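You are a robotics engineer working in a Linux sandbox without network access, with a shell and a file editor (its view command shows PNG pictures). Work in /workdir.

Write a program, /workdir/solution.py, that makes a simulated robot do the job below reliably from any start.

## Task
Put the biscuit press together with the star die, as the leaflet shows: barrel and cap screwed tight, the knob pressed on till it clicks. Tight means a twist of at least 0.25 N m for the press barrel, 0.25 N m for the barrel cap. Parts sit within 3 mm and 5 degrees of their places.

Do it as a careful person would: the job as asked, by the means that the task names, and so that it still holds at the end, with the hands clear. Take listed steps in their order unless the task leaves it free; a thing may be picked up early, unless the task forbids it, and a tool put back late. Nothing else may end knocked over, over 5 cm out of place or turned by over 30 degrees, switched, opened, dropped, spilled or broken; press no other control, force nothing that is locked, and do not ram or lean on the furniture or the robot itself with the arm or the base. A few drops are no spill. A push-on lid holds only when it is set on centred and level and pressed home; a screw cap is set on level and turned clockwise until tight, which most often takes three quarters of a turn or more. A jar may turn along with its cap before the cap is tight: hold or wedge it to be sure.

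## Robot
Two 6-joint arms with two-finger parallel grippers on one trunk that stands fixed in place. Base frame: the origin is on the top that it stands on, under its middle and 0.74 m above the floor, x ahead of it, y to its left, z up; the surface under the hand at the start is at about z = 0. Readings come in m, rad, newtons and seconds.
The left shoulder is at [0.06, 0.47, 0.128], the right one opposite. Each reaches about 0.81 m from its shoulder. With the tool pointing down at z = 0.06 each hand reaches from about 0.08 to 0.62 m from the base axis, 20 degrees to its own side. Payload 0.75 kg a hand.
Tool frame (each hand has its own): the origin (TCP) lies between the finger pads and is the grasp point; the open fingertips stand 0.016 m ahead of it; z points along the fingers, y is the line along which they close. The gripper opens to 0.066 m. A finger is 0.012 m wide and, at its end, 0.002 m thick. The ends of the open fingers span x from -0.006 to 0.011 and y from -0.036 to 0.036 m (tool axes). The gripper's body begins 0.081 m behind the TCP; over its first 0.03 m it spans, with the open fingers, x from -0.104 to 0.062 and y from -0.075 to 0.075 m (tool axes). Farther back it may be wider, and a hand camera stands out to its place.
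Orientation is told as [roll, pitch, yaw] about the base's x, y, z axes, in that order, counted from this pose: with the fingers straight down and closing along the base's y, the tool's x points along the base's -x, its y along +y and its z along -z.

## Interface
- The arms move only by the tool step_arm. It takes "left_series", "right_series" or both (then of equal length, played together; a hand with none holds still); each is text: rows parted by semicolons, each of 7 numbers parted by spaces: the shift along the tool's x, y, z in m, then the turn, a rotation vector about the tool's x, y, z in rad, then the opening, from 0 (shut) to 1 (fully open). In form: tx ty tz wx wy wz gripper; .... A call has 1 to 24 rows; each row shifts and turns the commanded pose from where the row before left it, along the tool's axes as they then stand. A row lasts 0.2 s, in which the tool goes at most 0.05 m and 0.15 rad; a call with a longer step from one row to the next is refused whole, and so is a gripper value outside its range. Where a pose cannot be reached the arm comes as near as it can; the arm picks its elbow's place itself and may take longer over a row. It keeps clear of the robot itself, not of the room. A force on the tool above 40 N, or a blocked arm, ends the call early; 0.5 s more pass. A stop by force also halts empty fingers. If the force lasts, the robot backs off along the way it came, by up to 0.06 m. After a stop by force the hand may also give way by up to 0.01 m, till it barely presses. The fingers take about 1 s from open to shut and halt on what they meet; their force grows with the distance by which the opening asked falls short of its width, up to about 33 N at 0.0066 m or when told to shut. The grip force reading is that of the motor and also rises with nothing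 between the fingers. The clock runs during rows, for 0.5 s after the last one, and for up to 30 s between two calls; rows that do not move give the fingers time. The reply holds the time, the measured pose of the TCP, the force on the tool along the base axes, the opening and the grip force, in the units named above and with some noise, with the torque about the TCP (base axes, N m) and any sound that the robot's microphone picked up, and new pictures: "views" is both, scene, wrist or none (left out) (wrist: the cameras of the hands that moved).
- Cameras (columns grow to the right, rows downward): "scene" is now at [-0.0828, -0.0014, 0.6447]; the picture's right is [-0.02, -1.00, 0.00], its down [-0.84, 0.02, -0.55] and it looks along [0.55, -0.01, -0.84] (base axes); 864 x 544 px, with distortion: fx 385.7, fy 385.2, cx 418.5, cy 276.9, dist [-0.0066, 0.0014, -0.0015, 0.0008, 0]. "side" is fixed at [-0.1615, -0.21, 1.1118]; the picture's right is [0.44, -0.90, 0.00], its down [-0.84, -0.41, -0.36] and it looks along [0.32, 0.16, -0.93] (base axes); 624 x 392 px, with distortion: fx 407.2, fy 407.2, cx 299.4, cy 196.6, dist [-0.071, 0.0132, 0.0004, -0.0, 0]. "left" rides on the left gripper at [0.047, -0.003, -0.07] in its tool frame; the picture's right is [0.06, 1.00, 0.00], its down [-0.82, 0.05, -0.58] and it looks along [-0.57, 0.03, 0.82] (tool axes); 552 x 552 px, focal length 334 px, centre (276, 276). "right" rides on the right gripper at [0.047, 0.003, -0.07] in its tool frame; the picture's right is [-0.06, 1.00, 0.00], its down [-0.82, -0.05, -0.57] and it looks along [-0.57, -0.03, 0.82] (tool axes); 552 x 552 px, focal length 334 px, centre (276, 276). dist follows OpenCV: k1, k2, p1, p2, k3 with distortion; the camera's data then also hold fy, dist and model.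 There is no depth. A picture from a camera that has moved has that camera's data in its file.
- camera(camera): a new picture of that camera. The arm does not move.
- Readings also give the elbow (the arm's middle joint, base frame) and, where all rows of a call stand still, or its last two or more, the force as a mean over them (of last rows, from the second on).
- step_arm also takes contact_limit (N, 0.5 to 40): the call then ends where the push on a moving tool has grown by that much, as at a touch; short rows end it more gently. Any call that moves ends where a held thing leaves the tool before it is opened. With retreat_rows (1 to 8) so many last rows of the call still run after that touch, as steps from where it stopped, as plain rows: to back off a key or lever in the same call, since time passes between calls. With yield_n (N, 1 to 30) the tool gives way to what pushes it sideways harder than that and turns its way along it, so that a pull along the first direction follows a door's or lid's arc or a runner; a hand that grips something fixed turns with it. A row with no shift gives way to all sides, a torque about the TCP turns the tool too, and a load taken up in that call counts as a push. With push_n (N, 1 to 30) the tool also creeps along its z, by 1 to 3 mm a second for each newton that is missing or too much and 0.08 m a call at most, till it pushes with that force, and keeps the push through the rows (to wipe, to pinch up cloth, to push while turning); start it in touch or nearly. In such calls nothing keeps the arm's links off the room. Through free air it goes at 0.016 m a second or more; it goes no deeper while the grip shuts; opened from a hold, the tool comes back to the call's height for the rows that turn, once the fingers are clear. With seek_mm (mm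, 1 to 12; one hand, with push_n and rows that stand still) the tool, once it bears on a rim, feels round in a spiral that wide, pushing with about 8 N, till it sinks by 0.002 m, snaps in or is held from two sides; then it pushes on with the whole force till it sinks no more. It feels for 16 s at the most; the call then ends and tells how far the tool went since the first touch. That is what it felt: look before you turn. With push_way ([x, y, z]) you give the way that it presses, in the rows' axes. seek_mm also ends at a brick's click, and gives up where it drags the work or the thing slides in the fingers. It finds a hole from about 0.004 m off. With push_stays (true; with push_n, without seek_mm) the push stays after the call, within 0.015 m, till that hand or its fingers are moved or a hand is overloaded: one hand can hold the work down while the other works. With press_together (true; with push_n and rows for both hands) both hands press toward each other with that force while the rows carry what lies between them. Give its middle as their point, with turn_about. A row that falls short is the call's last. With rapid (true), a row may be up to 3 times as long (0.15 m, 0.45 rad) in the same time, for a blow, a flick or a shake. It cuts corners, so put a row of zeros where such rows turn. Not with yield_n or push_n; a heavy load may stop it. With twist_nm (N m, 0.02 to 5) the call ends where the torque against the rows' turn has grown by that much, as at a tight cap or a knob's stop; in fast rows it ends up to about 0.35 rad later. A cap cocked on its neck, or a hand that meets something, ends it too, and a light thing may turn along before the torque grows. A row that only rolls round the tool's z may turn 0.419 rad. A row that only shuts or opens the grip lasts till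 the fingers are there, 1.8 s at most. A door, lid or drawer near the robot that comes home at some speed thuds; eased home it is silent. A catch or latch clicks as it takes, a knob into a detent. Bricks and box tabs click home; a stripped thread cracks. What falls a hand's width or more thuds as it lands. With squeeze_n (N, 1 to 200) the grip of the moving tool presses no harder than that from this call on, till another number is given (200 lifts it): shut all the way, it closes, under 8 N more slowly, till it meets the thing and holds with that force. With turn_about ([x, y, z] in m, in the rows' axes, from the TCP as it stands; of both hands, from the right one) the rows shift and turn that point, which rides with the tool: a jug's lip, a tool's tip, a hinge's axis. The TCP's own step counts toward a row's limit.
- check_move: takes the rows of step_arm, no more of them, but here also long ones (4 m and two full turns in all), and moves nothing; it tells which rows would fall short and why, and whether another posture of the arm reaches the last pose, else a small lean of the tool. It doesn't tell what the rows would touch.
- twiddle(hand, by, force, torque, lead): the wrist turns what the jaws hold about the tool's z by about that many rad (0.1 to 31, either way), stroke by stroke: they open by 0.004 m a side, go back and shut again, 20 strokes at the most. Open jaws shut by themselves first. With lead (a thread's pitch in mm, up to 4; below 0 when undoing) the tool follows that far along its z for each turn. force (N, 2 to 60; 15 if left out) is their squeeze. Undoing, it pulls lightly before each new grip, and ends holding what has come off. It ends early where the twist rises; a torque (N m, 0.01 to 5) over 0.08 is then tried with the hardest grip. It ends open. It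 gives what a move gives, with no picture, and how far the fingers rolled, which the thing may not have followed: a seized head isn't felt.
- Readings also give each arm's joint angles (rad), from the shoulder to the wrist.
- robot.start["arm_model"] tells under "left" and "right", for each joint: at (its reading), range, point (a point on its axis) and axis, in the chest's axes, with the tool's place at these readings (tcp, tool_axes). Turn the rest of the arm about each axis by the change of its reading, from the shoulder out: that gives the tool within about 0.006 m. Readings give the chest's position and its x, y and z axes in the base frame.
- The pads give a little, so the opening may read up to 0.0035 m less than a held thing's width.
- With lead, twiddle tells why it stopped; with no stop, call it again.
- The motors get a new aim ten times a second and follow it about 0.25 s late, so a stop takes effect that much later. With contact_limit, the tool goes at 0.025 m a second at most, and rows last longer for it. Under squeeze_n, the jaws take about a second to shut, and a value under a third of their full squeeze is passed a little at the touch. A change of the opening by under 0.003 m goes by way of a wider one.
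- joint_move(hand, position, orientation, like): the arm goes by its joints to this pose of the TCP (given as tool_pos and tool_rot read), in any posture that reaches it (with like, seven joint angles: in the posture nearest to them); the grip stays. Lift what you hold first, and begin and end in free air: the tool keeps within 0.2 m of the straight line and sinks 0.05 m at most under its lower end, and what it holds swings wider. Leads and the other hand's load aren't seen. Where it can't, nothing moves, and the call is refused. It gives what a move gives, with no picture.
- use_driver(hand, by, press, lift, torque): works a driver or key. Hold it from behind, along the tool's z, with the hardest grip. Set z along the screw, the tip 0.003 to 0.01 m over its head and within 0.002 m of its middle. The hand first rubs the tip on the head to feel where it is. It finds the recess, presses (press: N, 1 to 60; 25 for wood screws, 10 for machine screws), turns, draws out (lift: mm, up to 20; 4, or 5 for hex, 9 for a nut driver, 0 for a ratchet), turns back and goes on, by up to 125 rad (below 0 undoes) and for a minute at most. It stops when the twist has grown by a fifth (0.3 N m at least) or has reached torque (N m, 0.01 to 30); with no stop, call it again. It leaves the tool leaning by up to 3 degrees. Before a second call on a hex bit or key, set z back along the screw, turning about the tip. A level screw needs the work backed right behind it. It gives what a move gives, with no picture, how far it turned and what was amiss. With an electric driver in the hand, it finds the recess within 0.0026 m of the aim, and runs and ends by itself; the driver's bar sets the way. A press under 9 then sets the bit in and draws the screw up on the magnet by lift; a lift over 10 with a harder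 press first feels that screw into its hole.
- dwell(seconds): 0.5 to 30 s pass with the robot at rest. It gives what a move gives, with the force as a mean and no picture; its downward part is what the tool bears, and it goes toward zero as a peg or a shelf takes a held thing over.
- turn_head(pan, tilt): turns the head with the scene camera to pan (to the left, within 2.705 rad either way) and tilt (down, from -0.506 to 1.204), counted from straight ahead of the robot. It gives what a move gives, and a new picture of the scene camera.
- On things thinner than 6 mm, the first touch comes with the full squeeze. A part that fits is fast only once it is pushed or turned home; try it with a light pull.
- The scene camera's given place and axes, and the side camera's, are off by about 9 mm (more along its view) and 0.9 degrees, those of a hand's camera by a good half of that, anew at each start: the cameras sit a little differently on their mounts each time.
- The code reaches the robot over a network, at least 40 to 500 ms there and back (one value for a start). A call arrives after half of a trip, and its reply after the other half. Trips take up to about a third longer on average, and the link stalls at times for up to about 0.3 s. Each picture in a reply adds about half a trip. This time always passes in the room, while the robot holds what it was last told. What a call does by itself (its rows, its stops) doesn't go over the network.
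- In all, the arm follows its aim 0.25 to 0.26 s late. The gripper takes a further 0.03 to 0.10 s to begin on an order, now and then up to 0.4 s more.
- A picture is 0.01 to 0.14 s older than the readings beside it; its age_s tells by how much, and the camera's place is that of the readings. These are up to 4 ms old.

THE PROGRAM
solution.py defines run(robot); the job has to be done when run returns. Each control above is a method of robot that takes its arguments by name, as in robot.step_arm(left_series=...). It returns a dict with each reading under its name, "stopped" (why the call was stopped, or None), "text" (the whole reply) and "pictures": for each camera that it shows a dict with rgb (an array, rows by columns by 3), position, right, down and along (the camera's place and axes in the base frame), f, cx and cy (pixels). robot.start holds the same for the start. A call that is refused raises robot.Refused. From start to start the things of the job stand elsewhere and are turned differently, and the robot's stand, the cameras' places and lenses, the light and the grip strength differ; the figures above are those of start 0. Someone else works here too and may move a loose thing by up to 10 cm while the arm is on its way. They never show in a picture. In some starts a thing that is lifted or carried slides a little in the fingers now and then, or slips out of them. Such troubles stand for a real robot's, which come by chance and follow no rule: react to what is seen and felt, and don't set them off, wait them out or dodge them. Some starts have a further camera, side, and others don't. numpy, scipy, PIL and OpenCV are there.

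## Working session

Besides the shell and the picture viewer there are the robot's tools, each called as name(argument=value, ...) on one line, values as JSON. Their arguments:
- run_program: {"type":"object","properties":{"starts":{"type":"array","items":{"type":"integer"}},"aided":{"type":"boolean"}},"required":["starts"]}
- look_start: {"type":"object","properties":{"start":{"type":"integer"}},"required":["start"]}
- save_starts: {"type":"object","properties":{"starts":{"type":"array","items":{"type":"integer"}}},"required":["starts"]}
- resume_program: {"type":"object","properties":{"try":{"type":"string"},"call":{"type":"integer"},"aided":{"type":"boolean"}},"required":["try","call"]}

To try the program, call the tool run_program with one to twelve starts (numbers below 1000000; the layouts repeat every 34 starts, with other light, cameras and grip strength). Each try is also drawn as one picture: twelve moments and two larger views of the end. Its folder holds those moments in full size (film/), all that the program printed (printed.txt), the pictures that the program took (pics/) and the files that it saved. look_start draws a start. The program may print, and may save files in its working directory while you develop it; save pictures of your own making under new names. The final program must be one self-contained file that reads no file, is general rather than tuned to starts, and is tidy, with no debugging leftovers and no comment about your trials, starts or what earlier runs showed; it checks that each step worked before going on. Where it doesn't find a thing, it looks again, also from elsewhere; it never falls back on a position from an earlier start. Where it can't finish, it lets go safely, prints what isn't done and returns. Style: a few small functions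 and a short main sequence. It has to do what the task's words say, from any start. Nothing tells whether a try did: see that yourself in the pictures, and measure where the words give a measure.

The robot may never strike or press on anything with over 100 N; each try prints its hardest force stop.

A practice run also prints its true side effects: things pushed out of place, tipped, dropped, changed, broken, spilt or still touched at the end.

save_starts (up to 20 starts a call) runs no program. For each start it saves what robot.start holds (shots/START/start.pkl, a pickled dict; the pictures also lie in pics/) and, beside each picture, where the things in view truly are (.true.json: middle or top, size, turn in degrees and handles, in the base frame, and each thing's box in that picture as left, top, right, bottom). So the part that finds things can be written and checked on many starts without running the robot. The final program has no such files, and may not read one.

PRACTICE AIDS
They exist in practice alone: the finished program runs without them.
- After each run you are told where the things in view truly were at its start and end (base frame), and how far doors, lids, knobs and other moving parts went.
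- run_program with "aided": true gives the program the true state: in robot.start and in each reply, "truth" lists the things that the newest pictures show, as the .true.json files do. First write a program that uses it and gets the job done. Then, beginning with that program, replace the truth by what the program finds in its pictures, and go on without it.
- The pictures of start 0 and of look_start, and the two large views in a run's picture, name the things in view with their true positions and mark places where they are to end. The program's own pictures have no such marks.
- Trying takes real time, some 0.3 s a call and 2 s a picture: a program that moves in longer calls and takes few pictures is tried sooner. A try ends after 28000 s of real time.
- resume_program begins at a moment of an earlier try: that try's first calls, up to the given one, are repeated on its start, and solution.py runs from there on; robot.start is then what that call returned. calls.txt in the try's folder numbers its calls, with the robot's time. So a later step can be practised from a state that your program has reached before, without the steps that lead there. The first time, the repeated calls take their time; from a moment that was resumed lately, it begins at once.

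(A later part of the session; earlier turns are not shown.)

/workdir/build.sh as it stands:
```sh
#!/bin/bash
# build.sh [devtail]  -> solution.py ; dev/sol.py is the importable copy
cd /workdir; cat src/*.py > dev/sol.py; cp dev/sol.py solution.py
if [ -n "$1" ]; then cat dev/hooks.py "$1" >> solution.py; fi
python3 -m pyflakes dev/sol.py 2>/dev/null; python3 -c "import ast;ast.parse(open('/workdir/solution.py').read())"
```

resume_program(try="068_start251", call=1003)

```text
start 251: the program ran to its end; ended at 1651 s after 390 calls; force stops 0; side effects: none; picture: runs/070_start251/film.png
truly, at the start (base frame, m): die ring middle [0.299, -0.071, 0.009], turned -85.0 degrees; star die middle [0.178, -0.285, 0.019], turned 90.0 degrees; plunger middle [0.103, -0.13, 0.078], turned -176.0 degrees; finger grip middle [0.288, -0.26, 0.019], turned -90.0 degrees; stop sleeve middle [0.224, -0.418, 0.009], turned 0.0 degrees; press barrel middle [0.047, 0.142, 0.055], turned 60.0 degrees; barrel cap middle [0.245, 0.281, 0.008], turned 89.0 degrees; plunger knob middle [0.13, 0.017, 0.015], turned 152.0 degrees; press leaflet middle [0.489, -0.075, 0.133], turned -81.0 degrees; barrel board middle [0.238, 0.12, 0.004], turned -90.0 degrees; die board middle [0.238, -0.285, 0.008], turned -90.0 degrees; flower die middle [0.178, -0.21, 0.019], turned 90.0 degrees; ribbon die middle [0.178, -0.36, 0.019], turned 90.0 degrees
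truly, at the end (base frame, m): die ring middle [0.09, -0.162, 0.009], turned -53.0 degrees; finger grip middle [0.089, -0.163, 0.107], turned 160.0 degrees; stop sleeve middle [0.09, -0.162, 0.138], turned 99.0 degrees; press barrel middle [0.09, -0.162, 0.064], turned 117.0 degrees; barrel cap middle [0.09, -0.162, 0.118], turned 10.0 degrees; plunger knob middle [0.09, -0.163, 0.167], turned 62.0 degrees; ribbon die middle [0.178, -0.36, 0.019], turned 90.0 degrees; die board middle [0.238, -0.285, 0.008], turned -90.0 degrees; flower die middle [0.178, -0.21, 0.019], turned 90.0 degrees; yellow t-shirt middle [0.2, -0.793, 0.011]
move knob [[0.185, 0.146, 0.025], [0.081, 0.146, 0.017], [0.372, 0.262, 0.017], [0.091, -0.136, 0.017], [0.434, 0.345, 0.017], [0.27, 0.239, 0.017]]
Mishap: there is no room to handle the knob.
move cap [[0.23, 0.16, 0.118], [0.37, 0.28, 0.11], [0.09, -0.16, 0.11], [0.09, 0.16, 0.11]]
  now {'knob': [133.1, 31.4, 10.8, np.float64(73.4)], 'cap': [90.7, -161.4, 110.7, np.float64(0.3)], 'ring': [90.7, -161.4, 0.5, np.float64(0.3)], 'die': [90.7, -161.4, 4.5, np.float64(0.3)], 'barrel': [90.7, -161.4, 9.0, np.float64(0.3)], 'plunger': [90.7, -161.4, 9.0, np.float64(0.3)], 'grip': [90.7, -161.4, 104.0, np.float64(0.3)], 'sleeve': [90.7, -161.4, 126.0, np.float64(0.3)]}
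move knob [[0.19, 0.1, 0.008], [0.09, 0.15, 0.0], [0.27, -0.11, 0.0], [0.36, 0.27, 0.0]]
  now {'cap': [90.7, -161.4, 110.7, np.float64(0.3)], 'ring': [90.7, -161.4, 0.5, np.float64(0.3)], 'die': [90.7, -161.4, 4.5, np.float64(0.3)], 'barrel': [90.7, -161.4, 9.0, np.float64(0.3)], 'plunger': [90.7, -161.4, 9.0, np.float64(0.3)], 'grip': [90.7, -161.4, 104.0, np.float64(0.3)], 'sleeve': [90.7, -161.4, 126.0, np.float64(0.3)], 'knob': [190.0, 99.9, 8.7, np.float64(0.3)]}
The knob clicked.
```

```bash
cd /workdir && ./build.sh && cat src/*.py | cmp - solution.py && echo plain
```

```text
plain
```

View /workdir/runs/070_start251/film.png

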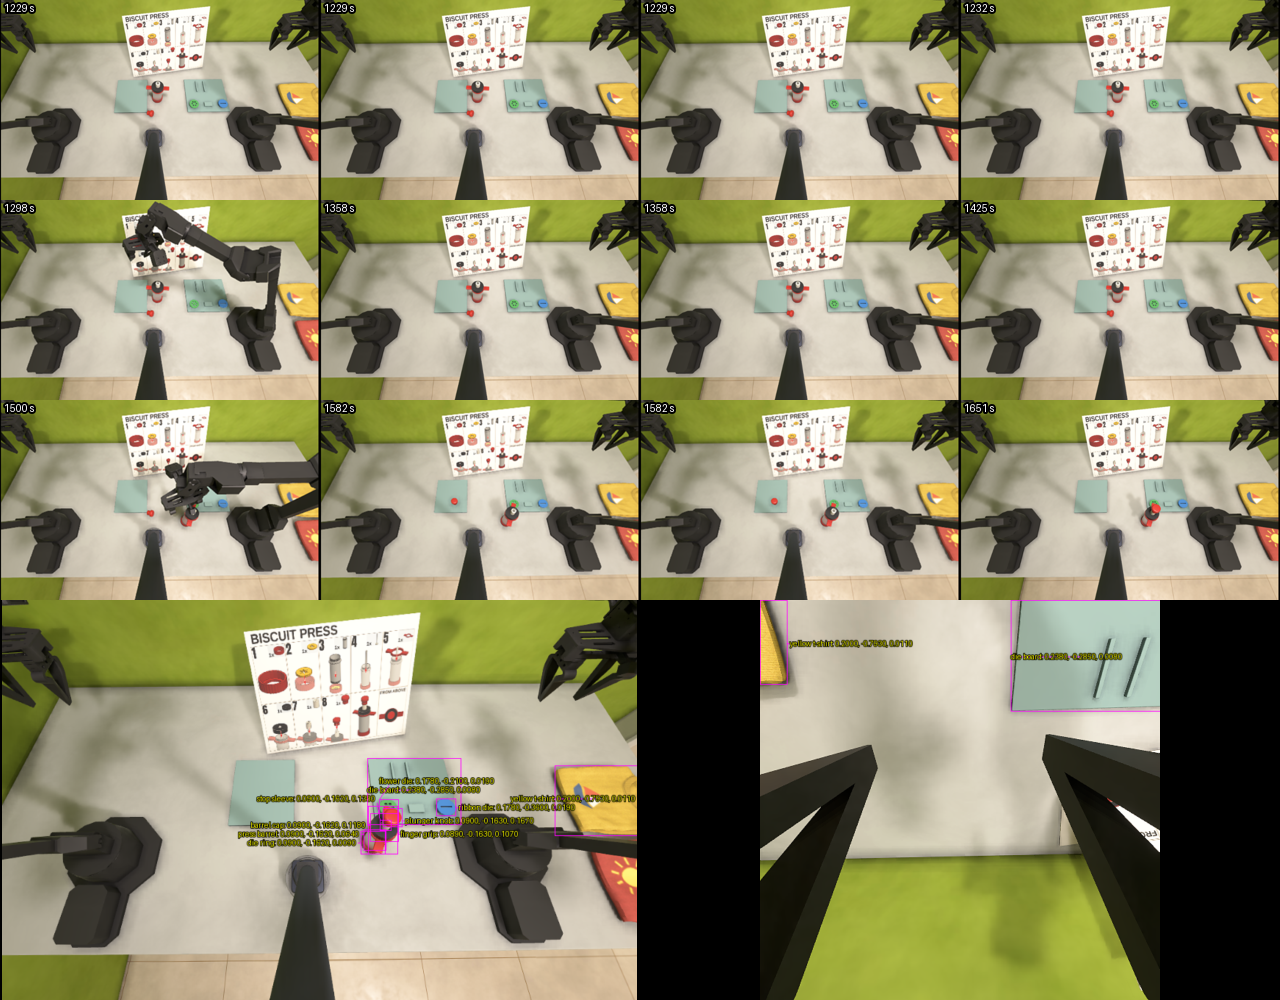

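```bash
cd /workdir && cp solution.py dev/final_071.py && diff dev/final_066.py solution.py; awk 'length>120' solution.py | wc -l
```

```text
1057,1058c1057,1058
<         """How far above the press's foot one of its parts sits."""
<         return norm((self.parts[name] - self.parts["ring"])[:3, 3])
---
>         """How far above the press's foot a part sits; zero for a loose one."""
>         return norm((self.parts[name] - self.parts["ring"])[:3, 3]) if name in self.press else 0.0
1109c1109
<                 place = search(SHAPES[name], views, spots, self.height(name) if name in self.press else 0)
---
>                 place = search(SHAPES[name], views, spots, self.height(name))
1421c1421
<     if "barrel" in load:
---
>     if list(load)[:1] == ["barrel"]:
1719a1720,1722
>     if "cap" in bench.press and name not in bench.press:
>         loose.append("cap")  # the closed press can be carried by its cap
>     bench.park()
1722,1723c1725
<         move(bench, other, parking_spots(bench, other))
<     bench.park()
---
>         move(bench, other, [shift(Z * bench.height(other)) @ spot for spot in parking_spots(bench, other)])
0
```

run_program(starts=[253,254,255,256,257,258,259,260,285])

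```text
start 253: the program ran to its end; ended at 1636 s after 1074 calls; force stops 0; side effects: none; picture: runs/071_start253/film.png
truly, at the start (base frame, m): die ring middle [0.359, 0.052, 0.009], turned 22.0 degrees; star die middle [0.228, -0.235, 0.019], turned 90.0 degrees; plunger middle [0.125, 0.088, 0.078], turned 154.0 degrees; finger grip middle [0.338, -0.21, 0.019], turned -90.0 degrees; stop sleeve middle [0.414, -0.297, 0.012], turned 4.0 degrees; press barrel middle [0.265, 0.319, 0.055], turned 62.0 degrees; barrel cap middle [0.201, -0.021, 0.008], turned 91.0 degrees; plunger knob middle [0.33, -0.025, 0.015], turned 138.0 degrees; barrel board middle [0.296, 0.197, 0.004], turned -89.0 degrees; die board middle [0.288, -0.235, 0.008], turned -90.0 degrees; flower die middle [0.228, -0.16, 0.019], turned 90.0 degrees; ribbon die middle [0.228, -0.31, 0.019], turned 90.0 degrees; press leaflet middle [0.533, -0.016, 0.133], turned -91.0 degrees
truly, at the end (base frame, m): die ring middle [0.202, -0.002, 0.009], turned 46.0 degrees; star die middle [0.202, -0.001, 0.006], turned 39.0 degrees; plunger middle [0.201, -0.002, 0.086], turned 177.0 degrees; finger grip middle [0.202, -0.003, 0.107], turned -95.0 degrees; stop sleeve middle [0.202, -0.001, 0.138], turned -171.0 degrees; press barrel middle [0.202, -0.002, 0.064], turned -115.0 degrees; barrel cap middle [0.202, -0.002, 0.118], turned -49.0 degrees; plunger knob middle [0.201, -0.002, 0.167], turned 78.0 degrees; ribbon die middle [0.228, -0.31, 0.019], turned 90.0 degrees; die board middle [0.288, -0.235, 0.008], turned -90.0 degrees; yellow t-shirt middle [0.25, -0.743, 0.011]; barrel board middle [0.296, 0.197, 0.004], turned -89.0 degrees; flower die middle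 [0.228, -0.16, 0.019], turned 90.0 degrees
The barrel is turned to a twist of 0.40 N m.
The cap is turned to a twist of 0.36 N m.
The knob clicked.
The press is put together.

start 254: the program ran to its end; ended at 1653 s after 1167 calls; force stops 0; side effects: none; picture: runs/071_start254/film.png
truly, at the start (base frame, m): die ring middle [0.296, -0.007, 0.009], turned -173.0 degrees; star die middle [0.228, -0.185, 0.019], turned 90.0 degrees; plunger middle [0.174, 0.002, 0.078], turned 143.0 degrees; finger grip middle [0.338, -0.16, 0.019], turned -90.0 degrees; stop sleeve middle [0.364, -0.332, 0.012], turned -142.0 degrees; press barrel middle [0.44, 0.365, 0.055], turned -18.0 degrees; barrel cap middle [0.082, 0.23, 0.008], turned -56.0 degrees; plunger knob middle [0.285, 0.103, 0.017], turned -158.0 degrees; press leaflet middle [0.545, 0.036, 0.133], turned -100.0 degrees; barrel board middle [0.293, 0.215, 0.004], turned -87.0 degrees; flower die middle [0.228, -0.11, 0.019], turned 90.0 degrees; die board middle [0.288, -0.185, 0.008], turned -90.0 degrees; ribbon die middle [0.228, -0.26, 0.019], turned 90.0 degrees
truly, at the end (base frame, m): die ring middle [0.145, 0.008, 0.009], turned 6.0 degrees; star die middle [0.144, 0.008, 0.006], turned -75.0 degrees; plunger middle [0.145, 0.009, 0.086], turned -34.0 degrees; finger grip middle [0.146, 0.008, 0.107], turned -100.0 degrees; stop sleeve middle [0.145, 0.008, 0.138], turned -111.0 degrees; press barrel middle [0.145, 0.008, 0.064], turned -143.0 degrees; barrel cap middle [0.145, 0.008, 0.118], turned -145.0 degrees; plunger knob middle [0.145, 0.009, 0.167], turned -32.0 degrees; ribbon die middle [0.228, -0.26, 0.019], turned 90.0 degrees; yellow t-shirt middle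 [0.25, -0.693, 0.011]; barrel board middle [0.293, 0.215, 0.004], turned -87.0 degrees; die board middle [0.288, -0.185, 0.008], turned -90.0 degrees; red t-shirt middle [0.04, -0.693, 0.011]
The barrel is turned to a twist of 0.36 N m.
The cap is turned to a twist of 0.37 N m.
The knob clicked.
The press is put together.

start 255: the program ran to its end; ended at 1524 s after 1088 calls; force stops 0; side effects: none; picture: runs/071_start255/film.png
truly, at the start (base frame, m): die ring middle [0.268, -0.024, 0.009], turned -150.0 degrees; star die middle [0.274, -0.286, 0.019], turned 94.0 degrees; plunger middle [0.387, -0.086, 0.078], turned 24.0 degrees; finger grip middle [0.382, -0.253, 0.019], turned -86.0 degrees; stop sleeve middle [0.311, -0.134, 0.012], turned -13.0 degrees; press barrel middle [0.366, 0.282, 0.055], turned 112.0 degrees; barrel cap middle [0.111, 0.153, 0.008], turned -103.0 degrees; plunger knob middle [0.393, 0.036, 0.023], turned -70.0 degrees; barrel board middle [0.338, 0.12, 0.004], turned -90.0 degrees; flower die middle [0.269, -0.211, 0.019], turned 94.0 degrees; die board middle [0.334, -0.282, 0.008], turned -86.0 degrees; press leaflet middle [0.57, -0.022, 0.133], turned -89.0 degrees; ribbon die middle [0.28, -0.361, 0.019], turned 94.0 degrees
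truly, at the end (base frame, m): die ring middle [0.168, 0.007, 0.009], turned 98.0 degrees; star die middle [0.168, 0.006, 0.006], turned -4.0 degrees; plunger middle [0.169, 0.007, 0.086], turned 83.0 degrees; finger grip middle [0.169, 0.006, 0.107], turned 89.0 degrees; stop sleeve middle [0.168, 0.006, 0.138], turned -61.0 degrees; press barrel middle [0.168, 0.007, 0.064], turned -124.0 degrees; barrel cap middle [0.168, 0.007, 0.118], turned 81.0 degrees; plunger knob middle [0.169, 0.007, 0.167], turned -115.0 degrees; ribbon die middle [0.28, -0.361, 0.019], turned 94.0 degrees; die board middle [0.334, -0.282, 0.008], turned -86.0 degrees; flower die middle [0.269, -0.211, 0.019], turned 94.0 degrees; yellow t-shirt middle [0.3, -0.793, 0.011]
Mishap: the fingers did not close on the ring.
The barrel is turned to a twist of 0.42 N m.
The cap is turned to a twist of 0.37 N m.
The knob clicked.
The press is put together.

start 256: the program ran to its end; ended at 1286 s after 1047 calls; force stops 0; side effects: none; picture: runs/071_start256/film.png
truly, at the start (base frame, m): die ring middle [0.508, 0.268, 0.009], turned 121.0 degrees; star die middle [0.278, -0.285, 0.019], turned 90.0 degrees; plunger middle [0.143, 0.135, 0.078], turned -9.0 degrees; finger grip middle [0.388, -0.26, 0.019], turned -90.0 degrees; stop sleeve middle [0.165, -0.278, 0.012], turned -82.0 degrees; press barrel middle [0.205, -0.084, 0.055], turned -174.0 degrees; barrel cap middle [0.259, 0.278, 0.008], turned -43.0 degrees; plunger knob middle [0.293, -0.011, 0.015], turned 1.0 degrees; ribbon die middle [0.278, -0.36, 0.019], turned 90.0 degrees; die board middle [0.338, -0.285, 0.008], turned -90.0 degrees; flower die middle [0.278, -0.21, 0.019], turned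 90.0 degrees; barrel board middle [0.338, 0.12, 0.004], turned -90.0 degrees; yellow t-shirt middle [0.3, -0.793, 0.011]
truly, at the end (base frame, m): die ring middle [0.159, 0.002, 0.009], turned -22.0 degrees; star die middle [0.158, 0.002, 0.006], turned 48.0 degrees; plunger middle [0.158, 0.001, 0.086], turned 1.0 degrees; finger grip middle [0.159, 0.002, 0.107], turned -89.0 degrees; stop sleeve middle [0.158, 0.001, 0.138], turned 146.0 degrees; press barrel middle [0.159, 0.002, 0.064], turned -98.0 degrees; barrel cap middle [0.159, 0.002, 0.118], turned 44.0 degrees; plunger knob middle [0.158, 0.001, 0.167], turned -44.0 degrees; ribbon die middle [0.278, -0.36, 0.019], turned 90.0 degrees; die board middle [0.338, -0.285, 0.008], turned -90.0 degrees; flower die middle [0.278, -0.21, 0.019], turned 90.0 degrees; yellow t-shirt middle [0.3, -0.793, 0.011]
The barrel is turned to a twist of 0.41 N m.
The cap is turned to a twist of 0.39 N m.
The knob clicked.
The press is put together.

start 257: the program ran to its end; ended at 1721 s after 1040 calls; force stops 0; side effects: none; picture: runs/071_start257/film.png
truly, at the start (base frame, m): die ring middle [0.295, 0.002, 0.009], turned 166.0 degrees; star die middle [0.228, -0.235, 0.019], turned 90.0 degrees; plunger middle [0.064, 0.26, 0.013], turned -76.0 degrees; finger grip middle [0.338, -0.21, 0.019], turned -90.0 degrees; stop sleeve middle [0.282, -0.293, 0.02], turned -170.0 degrees; press barrel middle [0.317, 0.329, 0.055], turned -111.0 degrees; barrel cap middle [0.178, 0.129, 0.014], turned 7.0 degrees; plunger knob middle [0.453, 0.279, 0.015], turned -174.0 degrees; flower die middle [0.228, -0.16, 0.019], turned 90.0 degrees; barrel board middle [0.288, 0.182, 0.004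], turned -88.0 degrees; die board middle [0.288, -0.235, 0.008], turned -90.0 degrees; press leaflet middle [0.539, -0.068, 0.133], turned -81.0 degrees; ribbon die middle [0.228, -0.31, 0.019], turned 90.0 degrees
truly, at the end (base frame, m): die ring middle [0.156, 0.003, 0.009], turned 96.0 degrees; star die middle [0.156, 0.002, 0.006], turned -54.0 degrees; plunger middle [0.155, 0.003, 0.086], turned -127.0 degrees; finger grip middle [0.156, 0.003, 0.107], turned -93.0 degrees; stop sleeve middle [0.155, 0.002, 0.138], turned 139.0 degrees; press barrel middle [0.156, 0.003, 0.064], turned -143.0 degrees; barrel cap middle [0.156, 0.003, 0.118], turned -14.0 degrees; plunger knob middle [0.155, 0.003, 0.167], turned -144.0 degrees; ribbon die middle [0.228, -0.31, 0.019], turned 90.0 degrees; die board middle [0.288, -0.235, 0.008], turned -90.0 degrees; yellow t-shirt middle [0.25, -0.743, 0.011]; barrel board middle [0.288, 0.182, 0.004], turned -88.0 degrees; flower die middle [0.228, -0.16, 0.019], turned 90.0 degrees
The barrel is turned to a twist of 0.49 N m.
Mishap: there is no room to handle the plunger.
The cap is turned to a twist of 0.38 N m.
The knob clicked.
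The press is put together.

start 258: the program ran to its end; ended at 1578 s after 1144 calls; force stops 0; side effects: none; picture: runs/071_start258/film.png
truly, at the start (base frame, m): die ring middle [0.227, -0.04, 0.009], turned -159.0 degrees; star die middle [0.132, -0.285, 0.019], turned 92.0 degrees; plunger middle [0.098, -0.064, 0.078], turned -58.0 degrees; finger grip middle [0.241, -0.257, 0.019], turned -88.0 degrees; stop sleeve middle [0.244, -0.438, 0.012], turned 128.0 degrees; press barrel middle [0.204, 0.052, 0.063], turned -179.0 degrees; barrel cap middle [0.025, 0.196, 0.008], turned -140.0 degrees; plunger knob middle [0.115, 0.049, 0.023], turned 132.0 degrees; die board middle [0.192, -0.283, 0.008], turned -88.0 degrees; ribbon die middle [0.134, -0.36, 0.019], turned 92.0 degrees; flower die middle [0.129, -0.21, 0.019], turned 92.0 degrees; press leaflet middle [0.447, -0.002, 0.133], turned -95.0 degrees
truly, at the end (base frame, m): die ring middle [0.215, -0.007, 0.009], turned -40.0 degrees; star die middle [0.215, -0.007, 0.006], turned -135.0 degrees; plunger middle [0.215, -0.007, 0.086], turned -86.0 degrees; finger grip middle [0.216, -0.007, 0.107], turned -87.0 degrees; stop sleeve middle [0.215, -0.007, 0.138], turned 128.0 degrees; press barrel middle [0.215, -0.007, 0.064], turned 142.0 degrees; barrel cap middle [0.215, -0.007, 0.118], turned -169.0 degrees; plunger knob middle [0.215, -0.007, 0.167], turned 117.0 degrees; ribbon die middle [0.134, -0.36, 0.019], turned 92.0 degrees; die board middle [0.192, -0.283, 0.008], turned -88.0 degrees; flower die middle [0.129, -0.21, 0.019], turned 92.0 degrees
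The barrel is turned to a twist of 0.40 N m.
The cap is turned to a twist of 0.38 N m.
The knob clicked.
The press is put together.

start 259: the program ran to its end; ended at 1363 s after 1182 calls; force stops 0; side effects: none; picture: runs/071_start259/film.png
truly, at the start (base frame, m): die ring middle [0.273, -0.094, 0.009], turned -147.0 degrees; star die middle [0.178, -0.285, 0.019], turned 90.0 degrees; plunger middle [0.224, 0.061, 0.086], turned 162.0 degrees; finger grip middle [0.288, -0.26, 0.019], turned -90.0 degrees; stop sleeve middle [0.118, -0.324, 0.012], turned -105.0 degrees; press barrel middle [0.115, -0.06, 0.055], turned 110.0 degrees; barrel cap middle [0.299, 0.002, 0.008], turned -98.0 degrees; plunger knob middle [0.17, 0.248, 0.015], turned -71.0 degrees; barrel board middle [0.238, 0.12, 0.004], turned -90.0 degrees; press leaflet middle [0.501, -0.112, 0.133], turned -93.0 degrees; flower die middle [0.178, -0.21, 0.019], turned 90.0 degrees; ribbon die middle [0.178, -0.36, 0.019], turned 90.0 degrees; die board middle [0.238, -0.285, 0.008], turned -90.0 degrees
truly, at the end (base frame, m): die ring middle [0.136, -0.01, 0.009], turned 156.0 degrees; star die middle [0.136, -0.011, 0.006], turned 43.0 degrees; plunger middle [0.137, -0.01, 0.086], turned 121.0 degrees; finger grip middle [0.135, -0.011, 0.107], turned -98.0 degrees; stop sleeve middle [0.136, -0.011, 0.138], turned 165.0 degrees; press barrel middle [0.136, -0.01, 0.064], turned -164.0 degrees; barrel cap middle [0.136, -0.01, 0.118], turned -65.0 degrees; plunger knob middle [0.137, -0.01, 0.167], turned 154.0 degrees; ribbon die middle [0.178, -0.36, 0.019], turned 90.0 degrees; die board middle [0.238, -0.285, 0.008], turned -90.0 degrees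; flower die middle [0.178, -0.21, 0.019], turned 90.0 degrees; yellow t-shirt middle [0.2, -0.793, 0.011]
The barrel is turned to a twist of 0.39 N m.
Mishap: stopped (left hand): the held thing left the tool; the commanded pose is now the measured one.
The cap is turned to a twist of 0.36 N m.
The knob clicked.
The press is put together.

start 260: the program ran to its end; ended at 1678 s after 1029 calls; force stops 0; side effects: none; picture: runs/071_start260/film.png
truly, at the start (base frame, m): die ring middle [0.315, 0.074, 0.009], turned -180.0 degrees; star die middle [0.276, -0.187, 0.019], turned 91.0 degrees; plunger middle [0.162, 0.173, 0.078], turned 89.0 degrees; finger grip middle [0.385, -0.161, 0.019], turned -89.0 degrees; stop sleeve middle [0.339, -0.267, 0.02], turned 37.0 degrees; press barrel middle [0.218, 0.025, 0.055], turned 177.0 degrees; barrel cap middle [0.499, 0.3, 0.008], turned -106.0 degrees; plunger knob middle [0.389, -0.023, 0.015], turned 149.0 degrees; flower die middle [0.275, -0.112, 0.019], turned 91.0 degrees; die board middle [0.336, -0.187, 0.008], turned -89.0 degrees; press leaflet middle [0.574, -0.022, 0.133], turned -93.0 degrees; barrel board middle [0.338, 0.22, 0.004], turned -90.0 degrees; ribbon die middle [0.277, -0.262, 0.019], turned 91.0 degrees
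truly, at the end (base frame, m): die ring middle [0.159, -0.004, 0.009], turned 84.0 degrees; star die middle [0.16, -0.004, 0.006], turned 113.0 degrees; plunger middle [0.159, -0.005, 0.086], turned 115.0 degrees; finger grip middle [0.159, -0.005, 0.107], turned -94.0 degrees; stop sleeve middle [0.16, -0.004, 0.138], turned -162.0 degrees; press barrel middle [0.159, -0.004, 0.064], turned -77.0 degrees; barrel cap middle [0.159, -0.004, 0.118], turned 53.0 degrees; plunger knob middle [0.159, -0.005, 0.167], turned 164.0 degrees; ribbon die middle [0.277, -0.262, 0.019], turned 91.0 degrees; yellow t-shirt middle [0.3, -0.693, 0.011]; barrel board middle [0.338, 0.22, 0.004], turned -90.0 degrees; die board middle [0.336, -0.187, 0.008], turned -89.0 degrees; red t-shirt middle [0.09, -0.693, 0.011]
The barrel is turned to a twist of 0.35 N m.
The cap is turned to a twist of 0.35 N m.
The knob clicked.
The press is put together.

start 285: the program ran to its end; ended at 2021 s after 1432 calls; force stops 0; side effects: none; picture: runs/071_start285/film.png
truly, at the start (base frame, m): die ring middle [0.298, -0.071, 0.009], turned -85.0 degrees; star die middle [0.178, -0.285, 0.019], turned 90.0 degrees; plunger middle [0.103, -0.13, 0.078], turned -176.0 degrees; finger grip middle [0.288, -0.26, 0.019], turned -90.0 degrees; stop sleeve middle [0.224, -0.418, 0.009], turned 0.0 degrees; press barrel middle [0.047, 0.142, 0.055], turned 60.0 degrees; barrel cap middle [0.245, 0.281, 0.008], turned 89.0 degrees; plunger knob middle [0.13, 0.017, 0.015], turned 152.0 degrees; press leaflet middle [0.489, -0.076, 0.133], turned -81.0 degrees; barrel board middle [0.238, 0.12, 0.004], turned -90.0 degrees; die board middle [0.238, -0.285, 0.008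], turned -90.0 degrees; ribbon die middle [0.178, -0.36, 0.019], turned 90.0 degrees; flower die middle [0.178, -0.21, 0.019], turned 90.0 degrees
truly, at the end (base frame, m): die ring middle [0.364, 0.269, 0.009], turned 152.0 degrees; star die middle [0.364, 0.27, 0.006], turned 1.0 degrees; plunger middle [0.364, 0.27, 0.086], turned -86.0 degrees; finger grip middle [0.364, 0.27, 0.107], turned 45.0 degrees; stop sleeve middle [0.201, -0.464, 0.009], turned 37.0 degrees; press barrel middle [0.364, 0.269, 0.064], turned -174.0 degrees; barrel cap middle [0.364, 0.269, 0.118], turned 148.0 degrees; plunger knob middle [0.269, -0.1, 0.015], turned 28.0 degrees; ribbon die middle [0.178, -0.36, 0.019], turned 90.0 degrees; die board middle [0.238, -0.285, 0.008], turned -90.0 degrees; flower die middle [0.178, -0.21, 0.019], turned 90.0 degrees; yellow t-shirt middle [0.2, -0.793, 0.011]
The barrel is turned to a twist of 0.44 N m.
The cap is turned to a twist of 0.39 N m.
Mishap: the sleeve is not where it was expected.
Mishap: there is no room to handle the sleeve.
Mishap: there is no room to handle the sleeve.
Mishap: there is no room to handle the sleeve.
Mishap: there is no room to handle the sleeve.
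Mishap: there is no room to handle the sleeve.
Mishap: there is no room to handle the sleeve.
Mishap: there is no room to handle the sleeve.
Stopped: there is no room to handle the sleeve. Not done: put the sleeve on, press the knob on.
```

View /workdir/runs/071_start285/film.png

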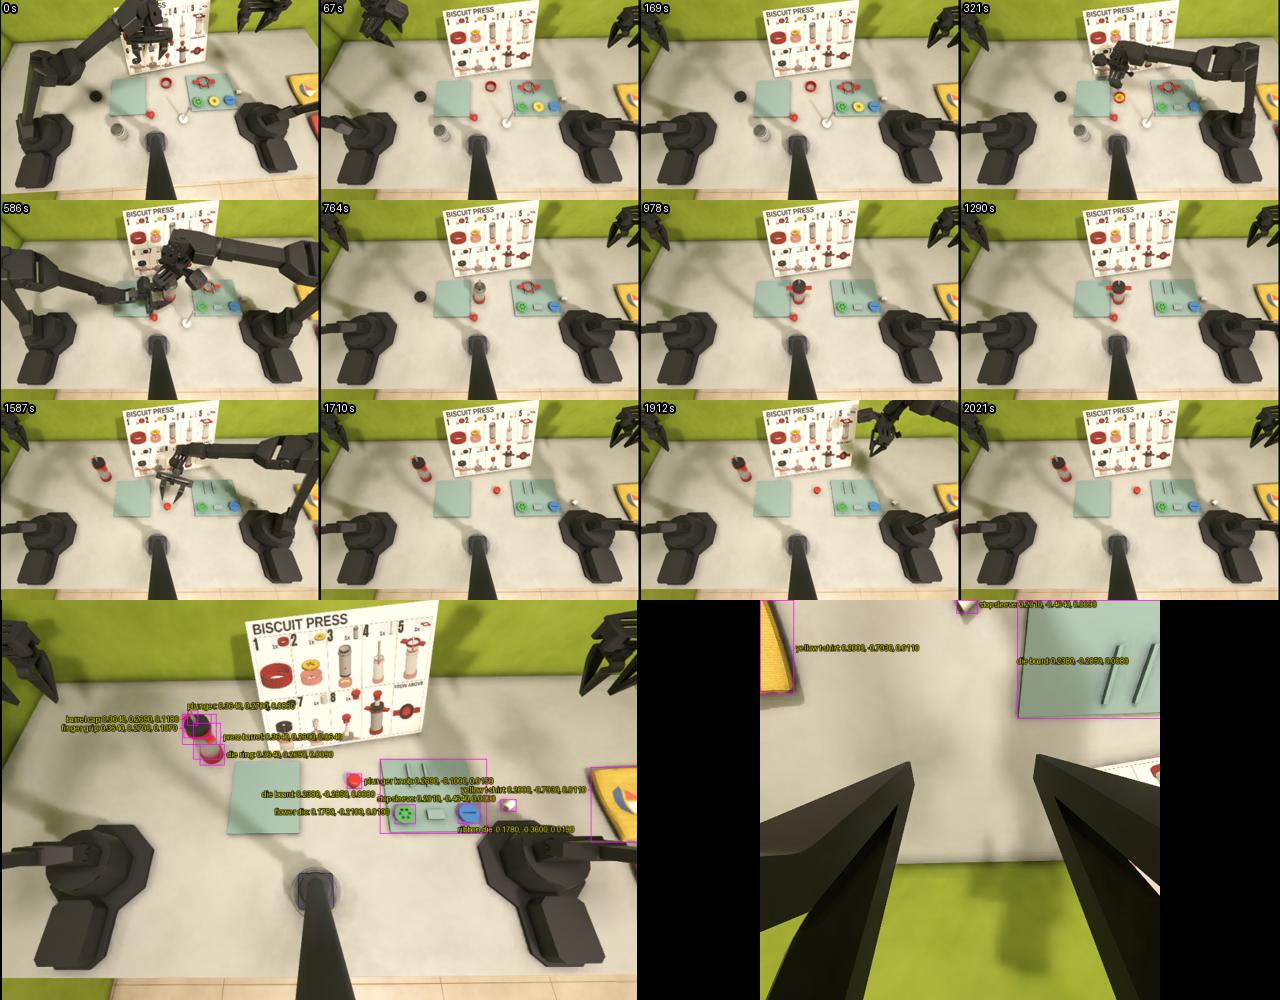

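```bash
cd /workdir; cmp solution.py dev/final_071.py && echo unchanged; grep -n -i "left the\|stopped\|thud" runs/071_start259/calls.txt | head; ls runs/071_start259 runs/071_start259/pics | head -8; ls runs/071_start259/pics | grep scene | grep png | tr '\n' ' '; echo; ls runs/071_start285/pics | grep scene | grep png | tr '\n' ' '
```

```text
unchanged
runs/071_start259:
calls.txt
film
film.png
pics
printed.txt
solution.py

000_scene.png 004_scene.png 1087_scene.png 1168_scene.png 126_scene.png 258_scene.png 331_scene.png 405_scene.png 540_scene.png 578_scene.png 722_scene.png 804_scene.png 885_scene.png 
000_scene.png 006_scene.png 1014_scene.png 1100_scene.png 1180_scene.png 1261_scene.png 133_scene.png 1340_scene.png 1418_scene.png 197_scene.png 267_scene.png 343_scene.png 478_scene.png 566_scene.png 653_scene.png 737_scene.png 938_scene.png 953_scene.png 
```

run_program(starts=[261,262,263])

```text
start 261: the program ran to its end; ended at 1404 s after 1093 calls; force stops 0; side effects: none; picture: runs/072_start261/film.png
truly, at the start (base frame, m): die ring middle [0.314, 0.054, 0.009], turned 171.0 degrees; star die middle [0.228, -0.185, 0.019], turned 90.0 degrees; plunger middle [0.332, 0.427, 0.013], turned 167.0 degrees; finger grip middle [0.338, -0.16, 0.019], turned -90.0 degrees; stop sleeve middle [0.239, -0.015, 0.012], turned 54.0 degrees; press barrel middle [0.116, 0.302, 0.055], turned -42.0 degrees; barrel cap middle [0.165, 0.08, 0.008], turned -62.0 degrees; plunger knob middle [0.346, 0.14, 0.023], turned -123.0 degrees; flower die middle [0.228, -0.11, 0.019], turned 90.0 degrees; press leaflet middle [0.54, -0.005, 0.133], turned -91.0 degrees; die board middle [0.288, -0.185, 0.008], turned -90.0 degrees; barrel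 board middle [0.288, 0.22, 0.004], turned -90.0 degrees; ribbon die middle [0.228, -0.26, 0.019], turned 90.0 degrees
truly, at the end (base frame, m): die ring middle [0.133, -0.037, 0.009], turned -3.0 degrees; star die middle [0.133, -0.038, 0.006], turned 115.0 degrees; plunger middle [0.132, -0.037, 0.086], turned 16.0 degrees; finger grip middle [0.133, -0.036, 0.107], turned -93.0 degrees; stop sleeve middle [0.132, -0.037, 0.138], turned 73.0 degrees; press barrel middle [0.133, -0.037, 0.064], turned -43.0 degrees; barrel cap middle [0.133, -0.037, 0.118], turned -53.0 degrees; plunger knob middle [0.132, -0.037, 0.167], turned -63.0 degrees; ribbon die middle [0.228, -0.26, 0.019], turned 90.0 degrees; yellow t-shirt middle [0.25, -0.693, 0.011]; barrel board middle [0.288, 0.22, 0.004], turned -90.0 degrees; die board middle [0.288, -0.185, 0.008], turned -90.0 degrees; red t-shirt middle [0.04, -0.693, 0.011]
The barrel is turned to a twist of 0.36 N m.
Mishap: there is no room to handle the plunger.
The cap is turned to a twist of 0.41 N m.
The knob clicked.
The press is put together.

start 262: the program ran to its end; ended at 1195 s after 1035 calls; force stops 0; side effects: none; picture: runs/072_start262/film.png
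truly, at the start (base frame, m): die ring middle [0.217, -0.006, 0.009], turned -132.0 degrees; star die middle [0.228, -0.235, 0.019], turned 90.0 degrees; plunger middle [0.246, 0.307, 0.078], turned 1.0 degrees; finger grip middle [0.338, -0.21, 0.019], turned -90.0 degrees; stop sleeve middle [0.277, -0.078, 0.012], turned 154.0 degrees; press barrel middle [0.26, 0.198, 0.063], turned 152.0 degrees; barrel cap middle [0.363, -0.041, 0.008], turned 48.0 degrees; plunger knob middle [0.297, 0.098, 0.023], turned -100.0 degrees; flower die middle [0.228, -0.16, 0.019], turned 90.0 degrees; press leaflet middle [0.534, 0.06, 0.133], turned -88.0 degrees; die board middle [0.288, -0.235, 0.008], turned -90.0 degrees; barrel board middle [0.288, 0.17, 0.004], turned -90.0 degrees; ribbon die middle [0.228, -0.31, 0.019], turned 90.0 degrees
truly, at the end (base frame, m): die ring middle [0.159, 0.002, 0.009], turned 82.0 degrees; star die middle [0.16, 0.003, 0.006], turned -72.0 degrees; plunger middle [0.159, 0.003, 0.086], turned -143.0 degrees; finger grip middle [0.159, 0.001, 0.107], turned -98.0 degrees; stop sleeve middle [0.159, 0.002, 0.138], turned -158.0 degrees; press barrel middle [0.159, 0.002, 0.064], turned 134.0 degrees; barrel cap middle [0.159, 0.002, 0.118], turned -40.0 degrees; plunger knob middle [0.159, 0.003, 0.167], turned -55.0 degrees; ribbon die middle [0.228, -0.31, 0.019], turned 90.0 degrees; die board middle [0.288, -0.235, 0.008], turned -90.0 degrees; yellow t-shirt middle [0.25, -0.743, 0.011]; flower die middle [0.228, -0.16, 0.019], turned 90.0 degrees; barrel board middle [0.288, 0.17, 0.004], turned -90.0 degrees
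The barrel is turned to a twist of 0.36 N m.
The cap is turned to a twist of 0.40 N m.
The knob clicked.
The press is put together.

start 263: the program ran to its end; ended at 1475 s after 1088 calls; force stops 0; side effects: none; picture: runs/072_start263/film.png
truly, at the start (base frame, m): die ring middle [0.201, 0.064, 0.009], turned 74.0 degrees; star die middle [0.278, -0.185, 0.019], turned 90.0 degrees; plunger middle [0.348, 0.182, 0.086], turned 8.0 degrees; finger grip middle [0.388, -0.16, 0.019], turned -90.0 degrees; stop sleeve middle [0.512, -0.266, 0.012], turned 175.0 degrees; press barrel middle [0.476, 0.345, 0.026], turned 145.0 degrees; barrel cap middle [0.232, 0.267, 0.015], turned 124.0 degrees; plunger knob middle [0.437, 0.366, 0.015], turned 174.0 degrees; flower die middle [0.278, -0.11, 0.019], turned 90.0 degrees; barrel board middle [0.338, 0.22, 0.004], turned -90.0 degrees; die board middle [0.338, -0.185, 0.008], turned -90.0 degrees; ribbon die middle [0.278, -0.26, 0.019], turned 90.0 degrees; press leaflet middle [0.592, 0.114, 0.133], turned -95.0 degrees
truly, at the end (base frame, m): die ring middle [0.161, -0.002, 0.009], turned 136.0 degrees; star die middle [0.161, -0.001, 0.006], turned -60.0 degrees; plunger middle [0.16, -0.002, 0.086], turned -44.0 degrees; finger grip middle [0.161, -0.002, 0.107], turned -99.0 degrees; stop sleeve middle [0.161, -0.003, 0.138], turned -47.0 degrees; press barrel middle [0.161, -0.002, 0.064], turned -149.0 degrees; barrel cap middle [0.161, -0.002, 0.118], turned -110.0 degrees; plunger knob middle [0.16, -0.002, 0.167], turned 173.0 degrees; ribbon die middle [0.278, -0.26, 0.019], turned 90.0 degrees; yellow t-shirt middle [0.3, -0.693, 0.011]; barrel board middle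 [0.337, 0.219, 0.004], turned -90.0 degrees; die board middle [0.338, -0.185, 0.008], turned -90.0 degrees; red t-shirt middle [0.09, -0.693, 0.011]
The barrel is turned to a twist of 0.40 N m.
The cap is turned to a twist of 0.39 N m.
The knob clicked.
The press is put together.
```

```bash
cd /workdir; cmp solution.py runs/072_start263/solution.py && cmp solution.py runs/071_start259/solution.py && echo "file = tested file"; grep -n "open(\|truth\|pickle\|imwrite" solution.py; python3 - <<'E'
import cv2,numpy as np
ims=[cv2.imread(f'/workdir/runs/071_start259/pics/{n}_scene.png')[130:400,220:660] for n in (540,578,722,804)]
cv2.imwrite('/workdir/v/slip259.png',cv2.resize(np.vstack([np.hstack(ims[:2]),np.hstack(ims[2:])]),None,fx=1.4,fy=1.4))
E
```

```text
file = tested file
```

View /workdir/v/slip259.png

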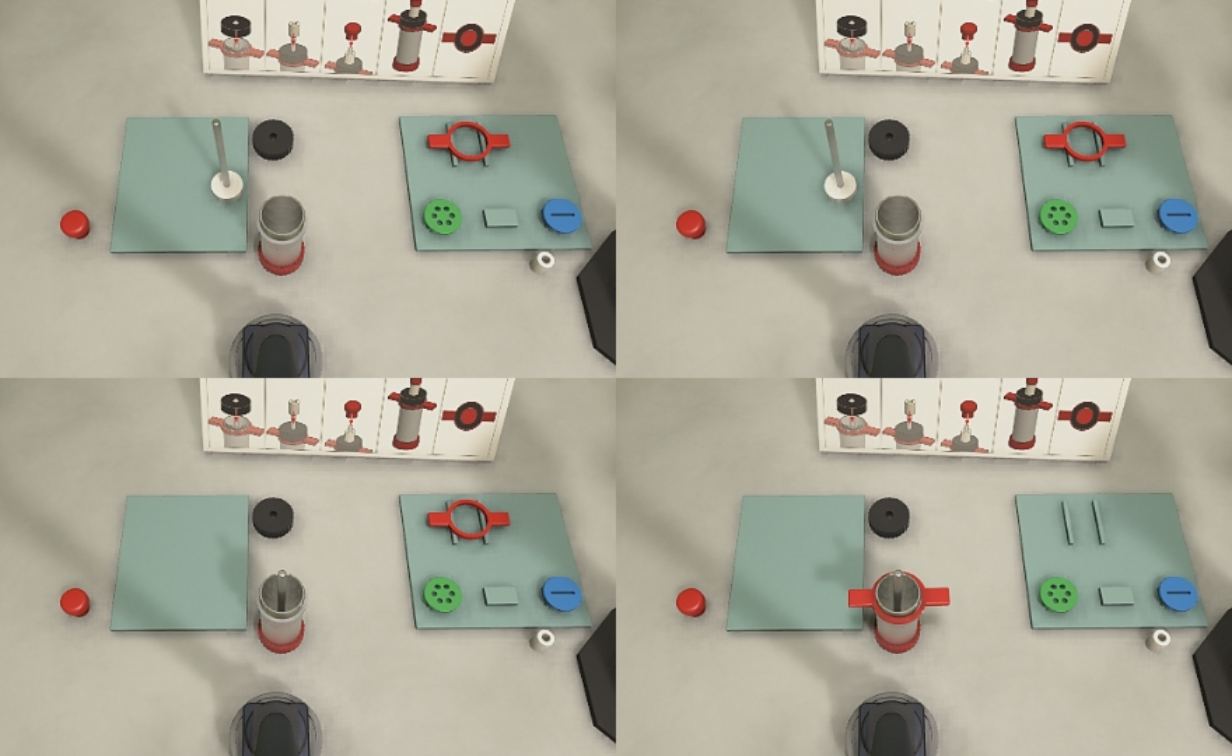

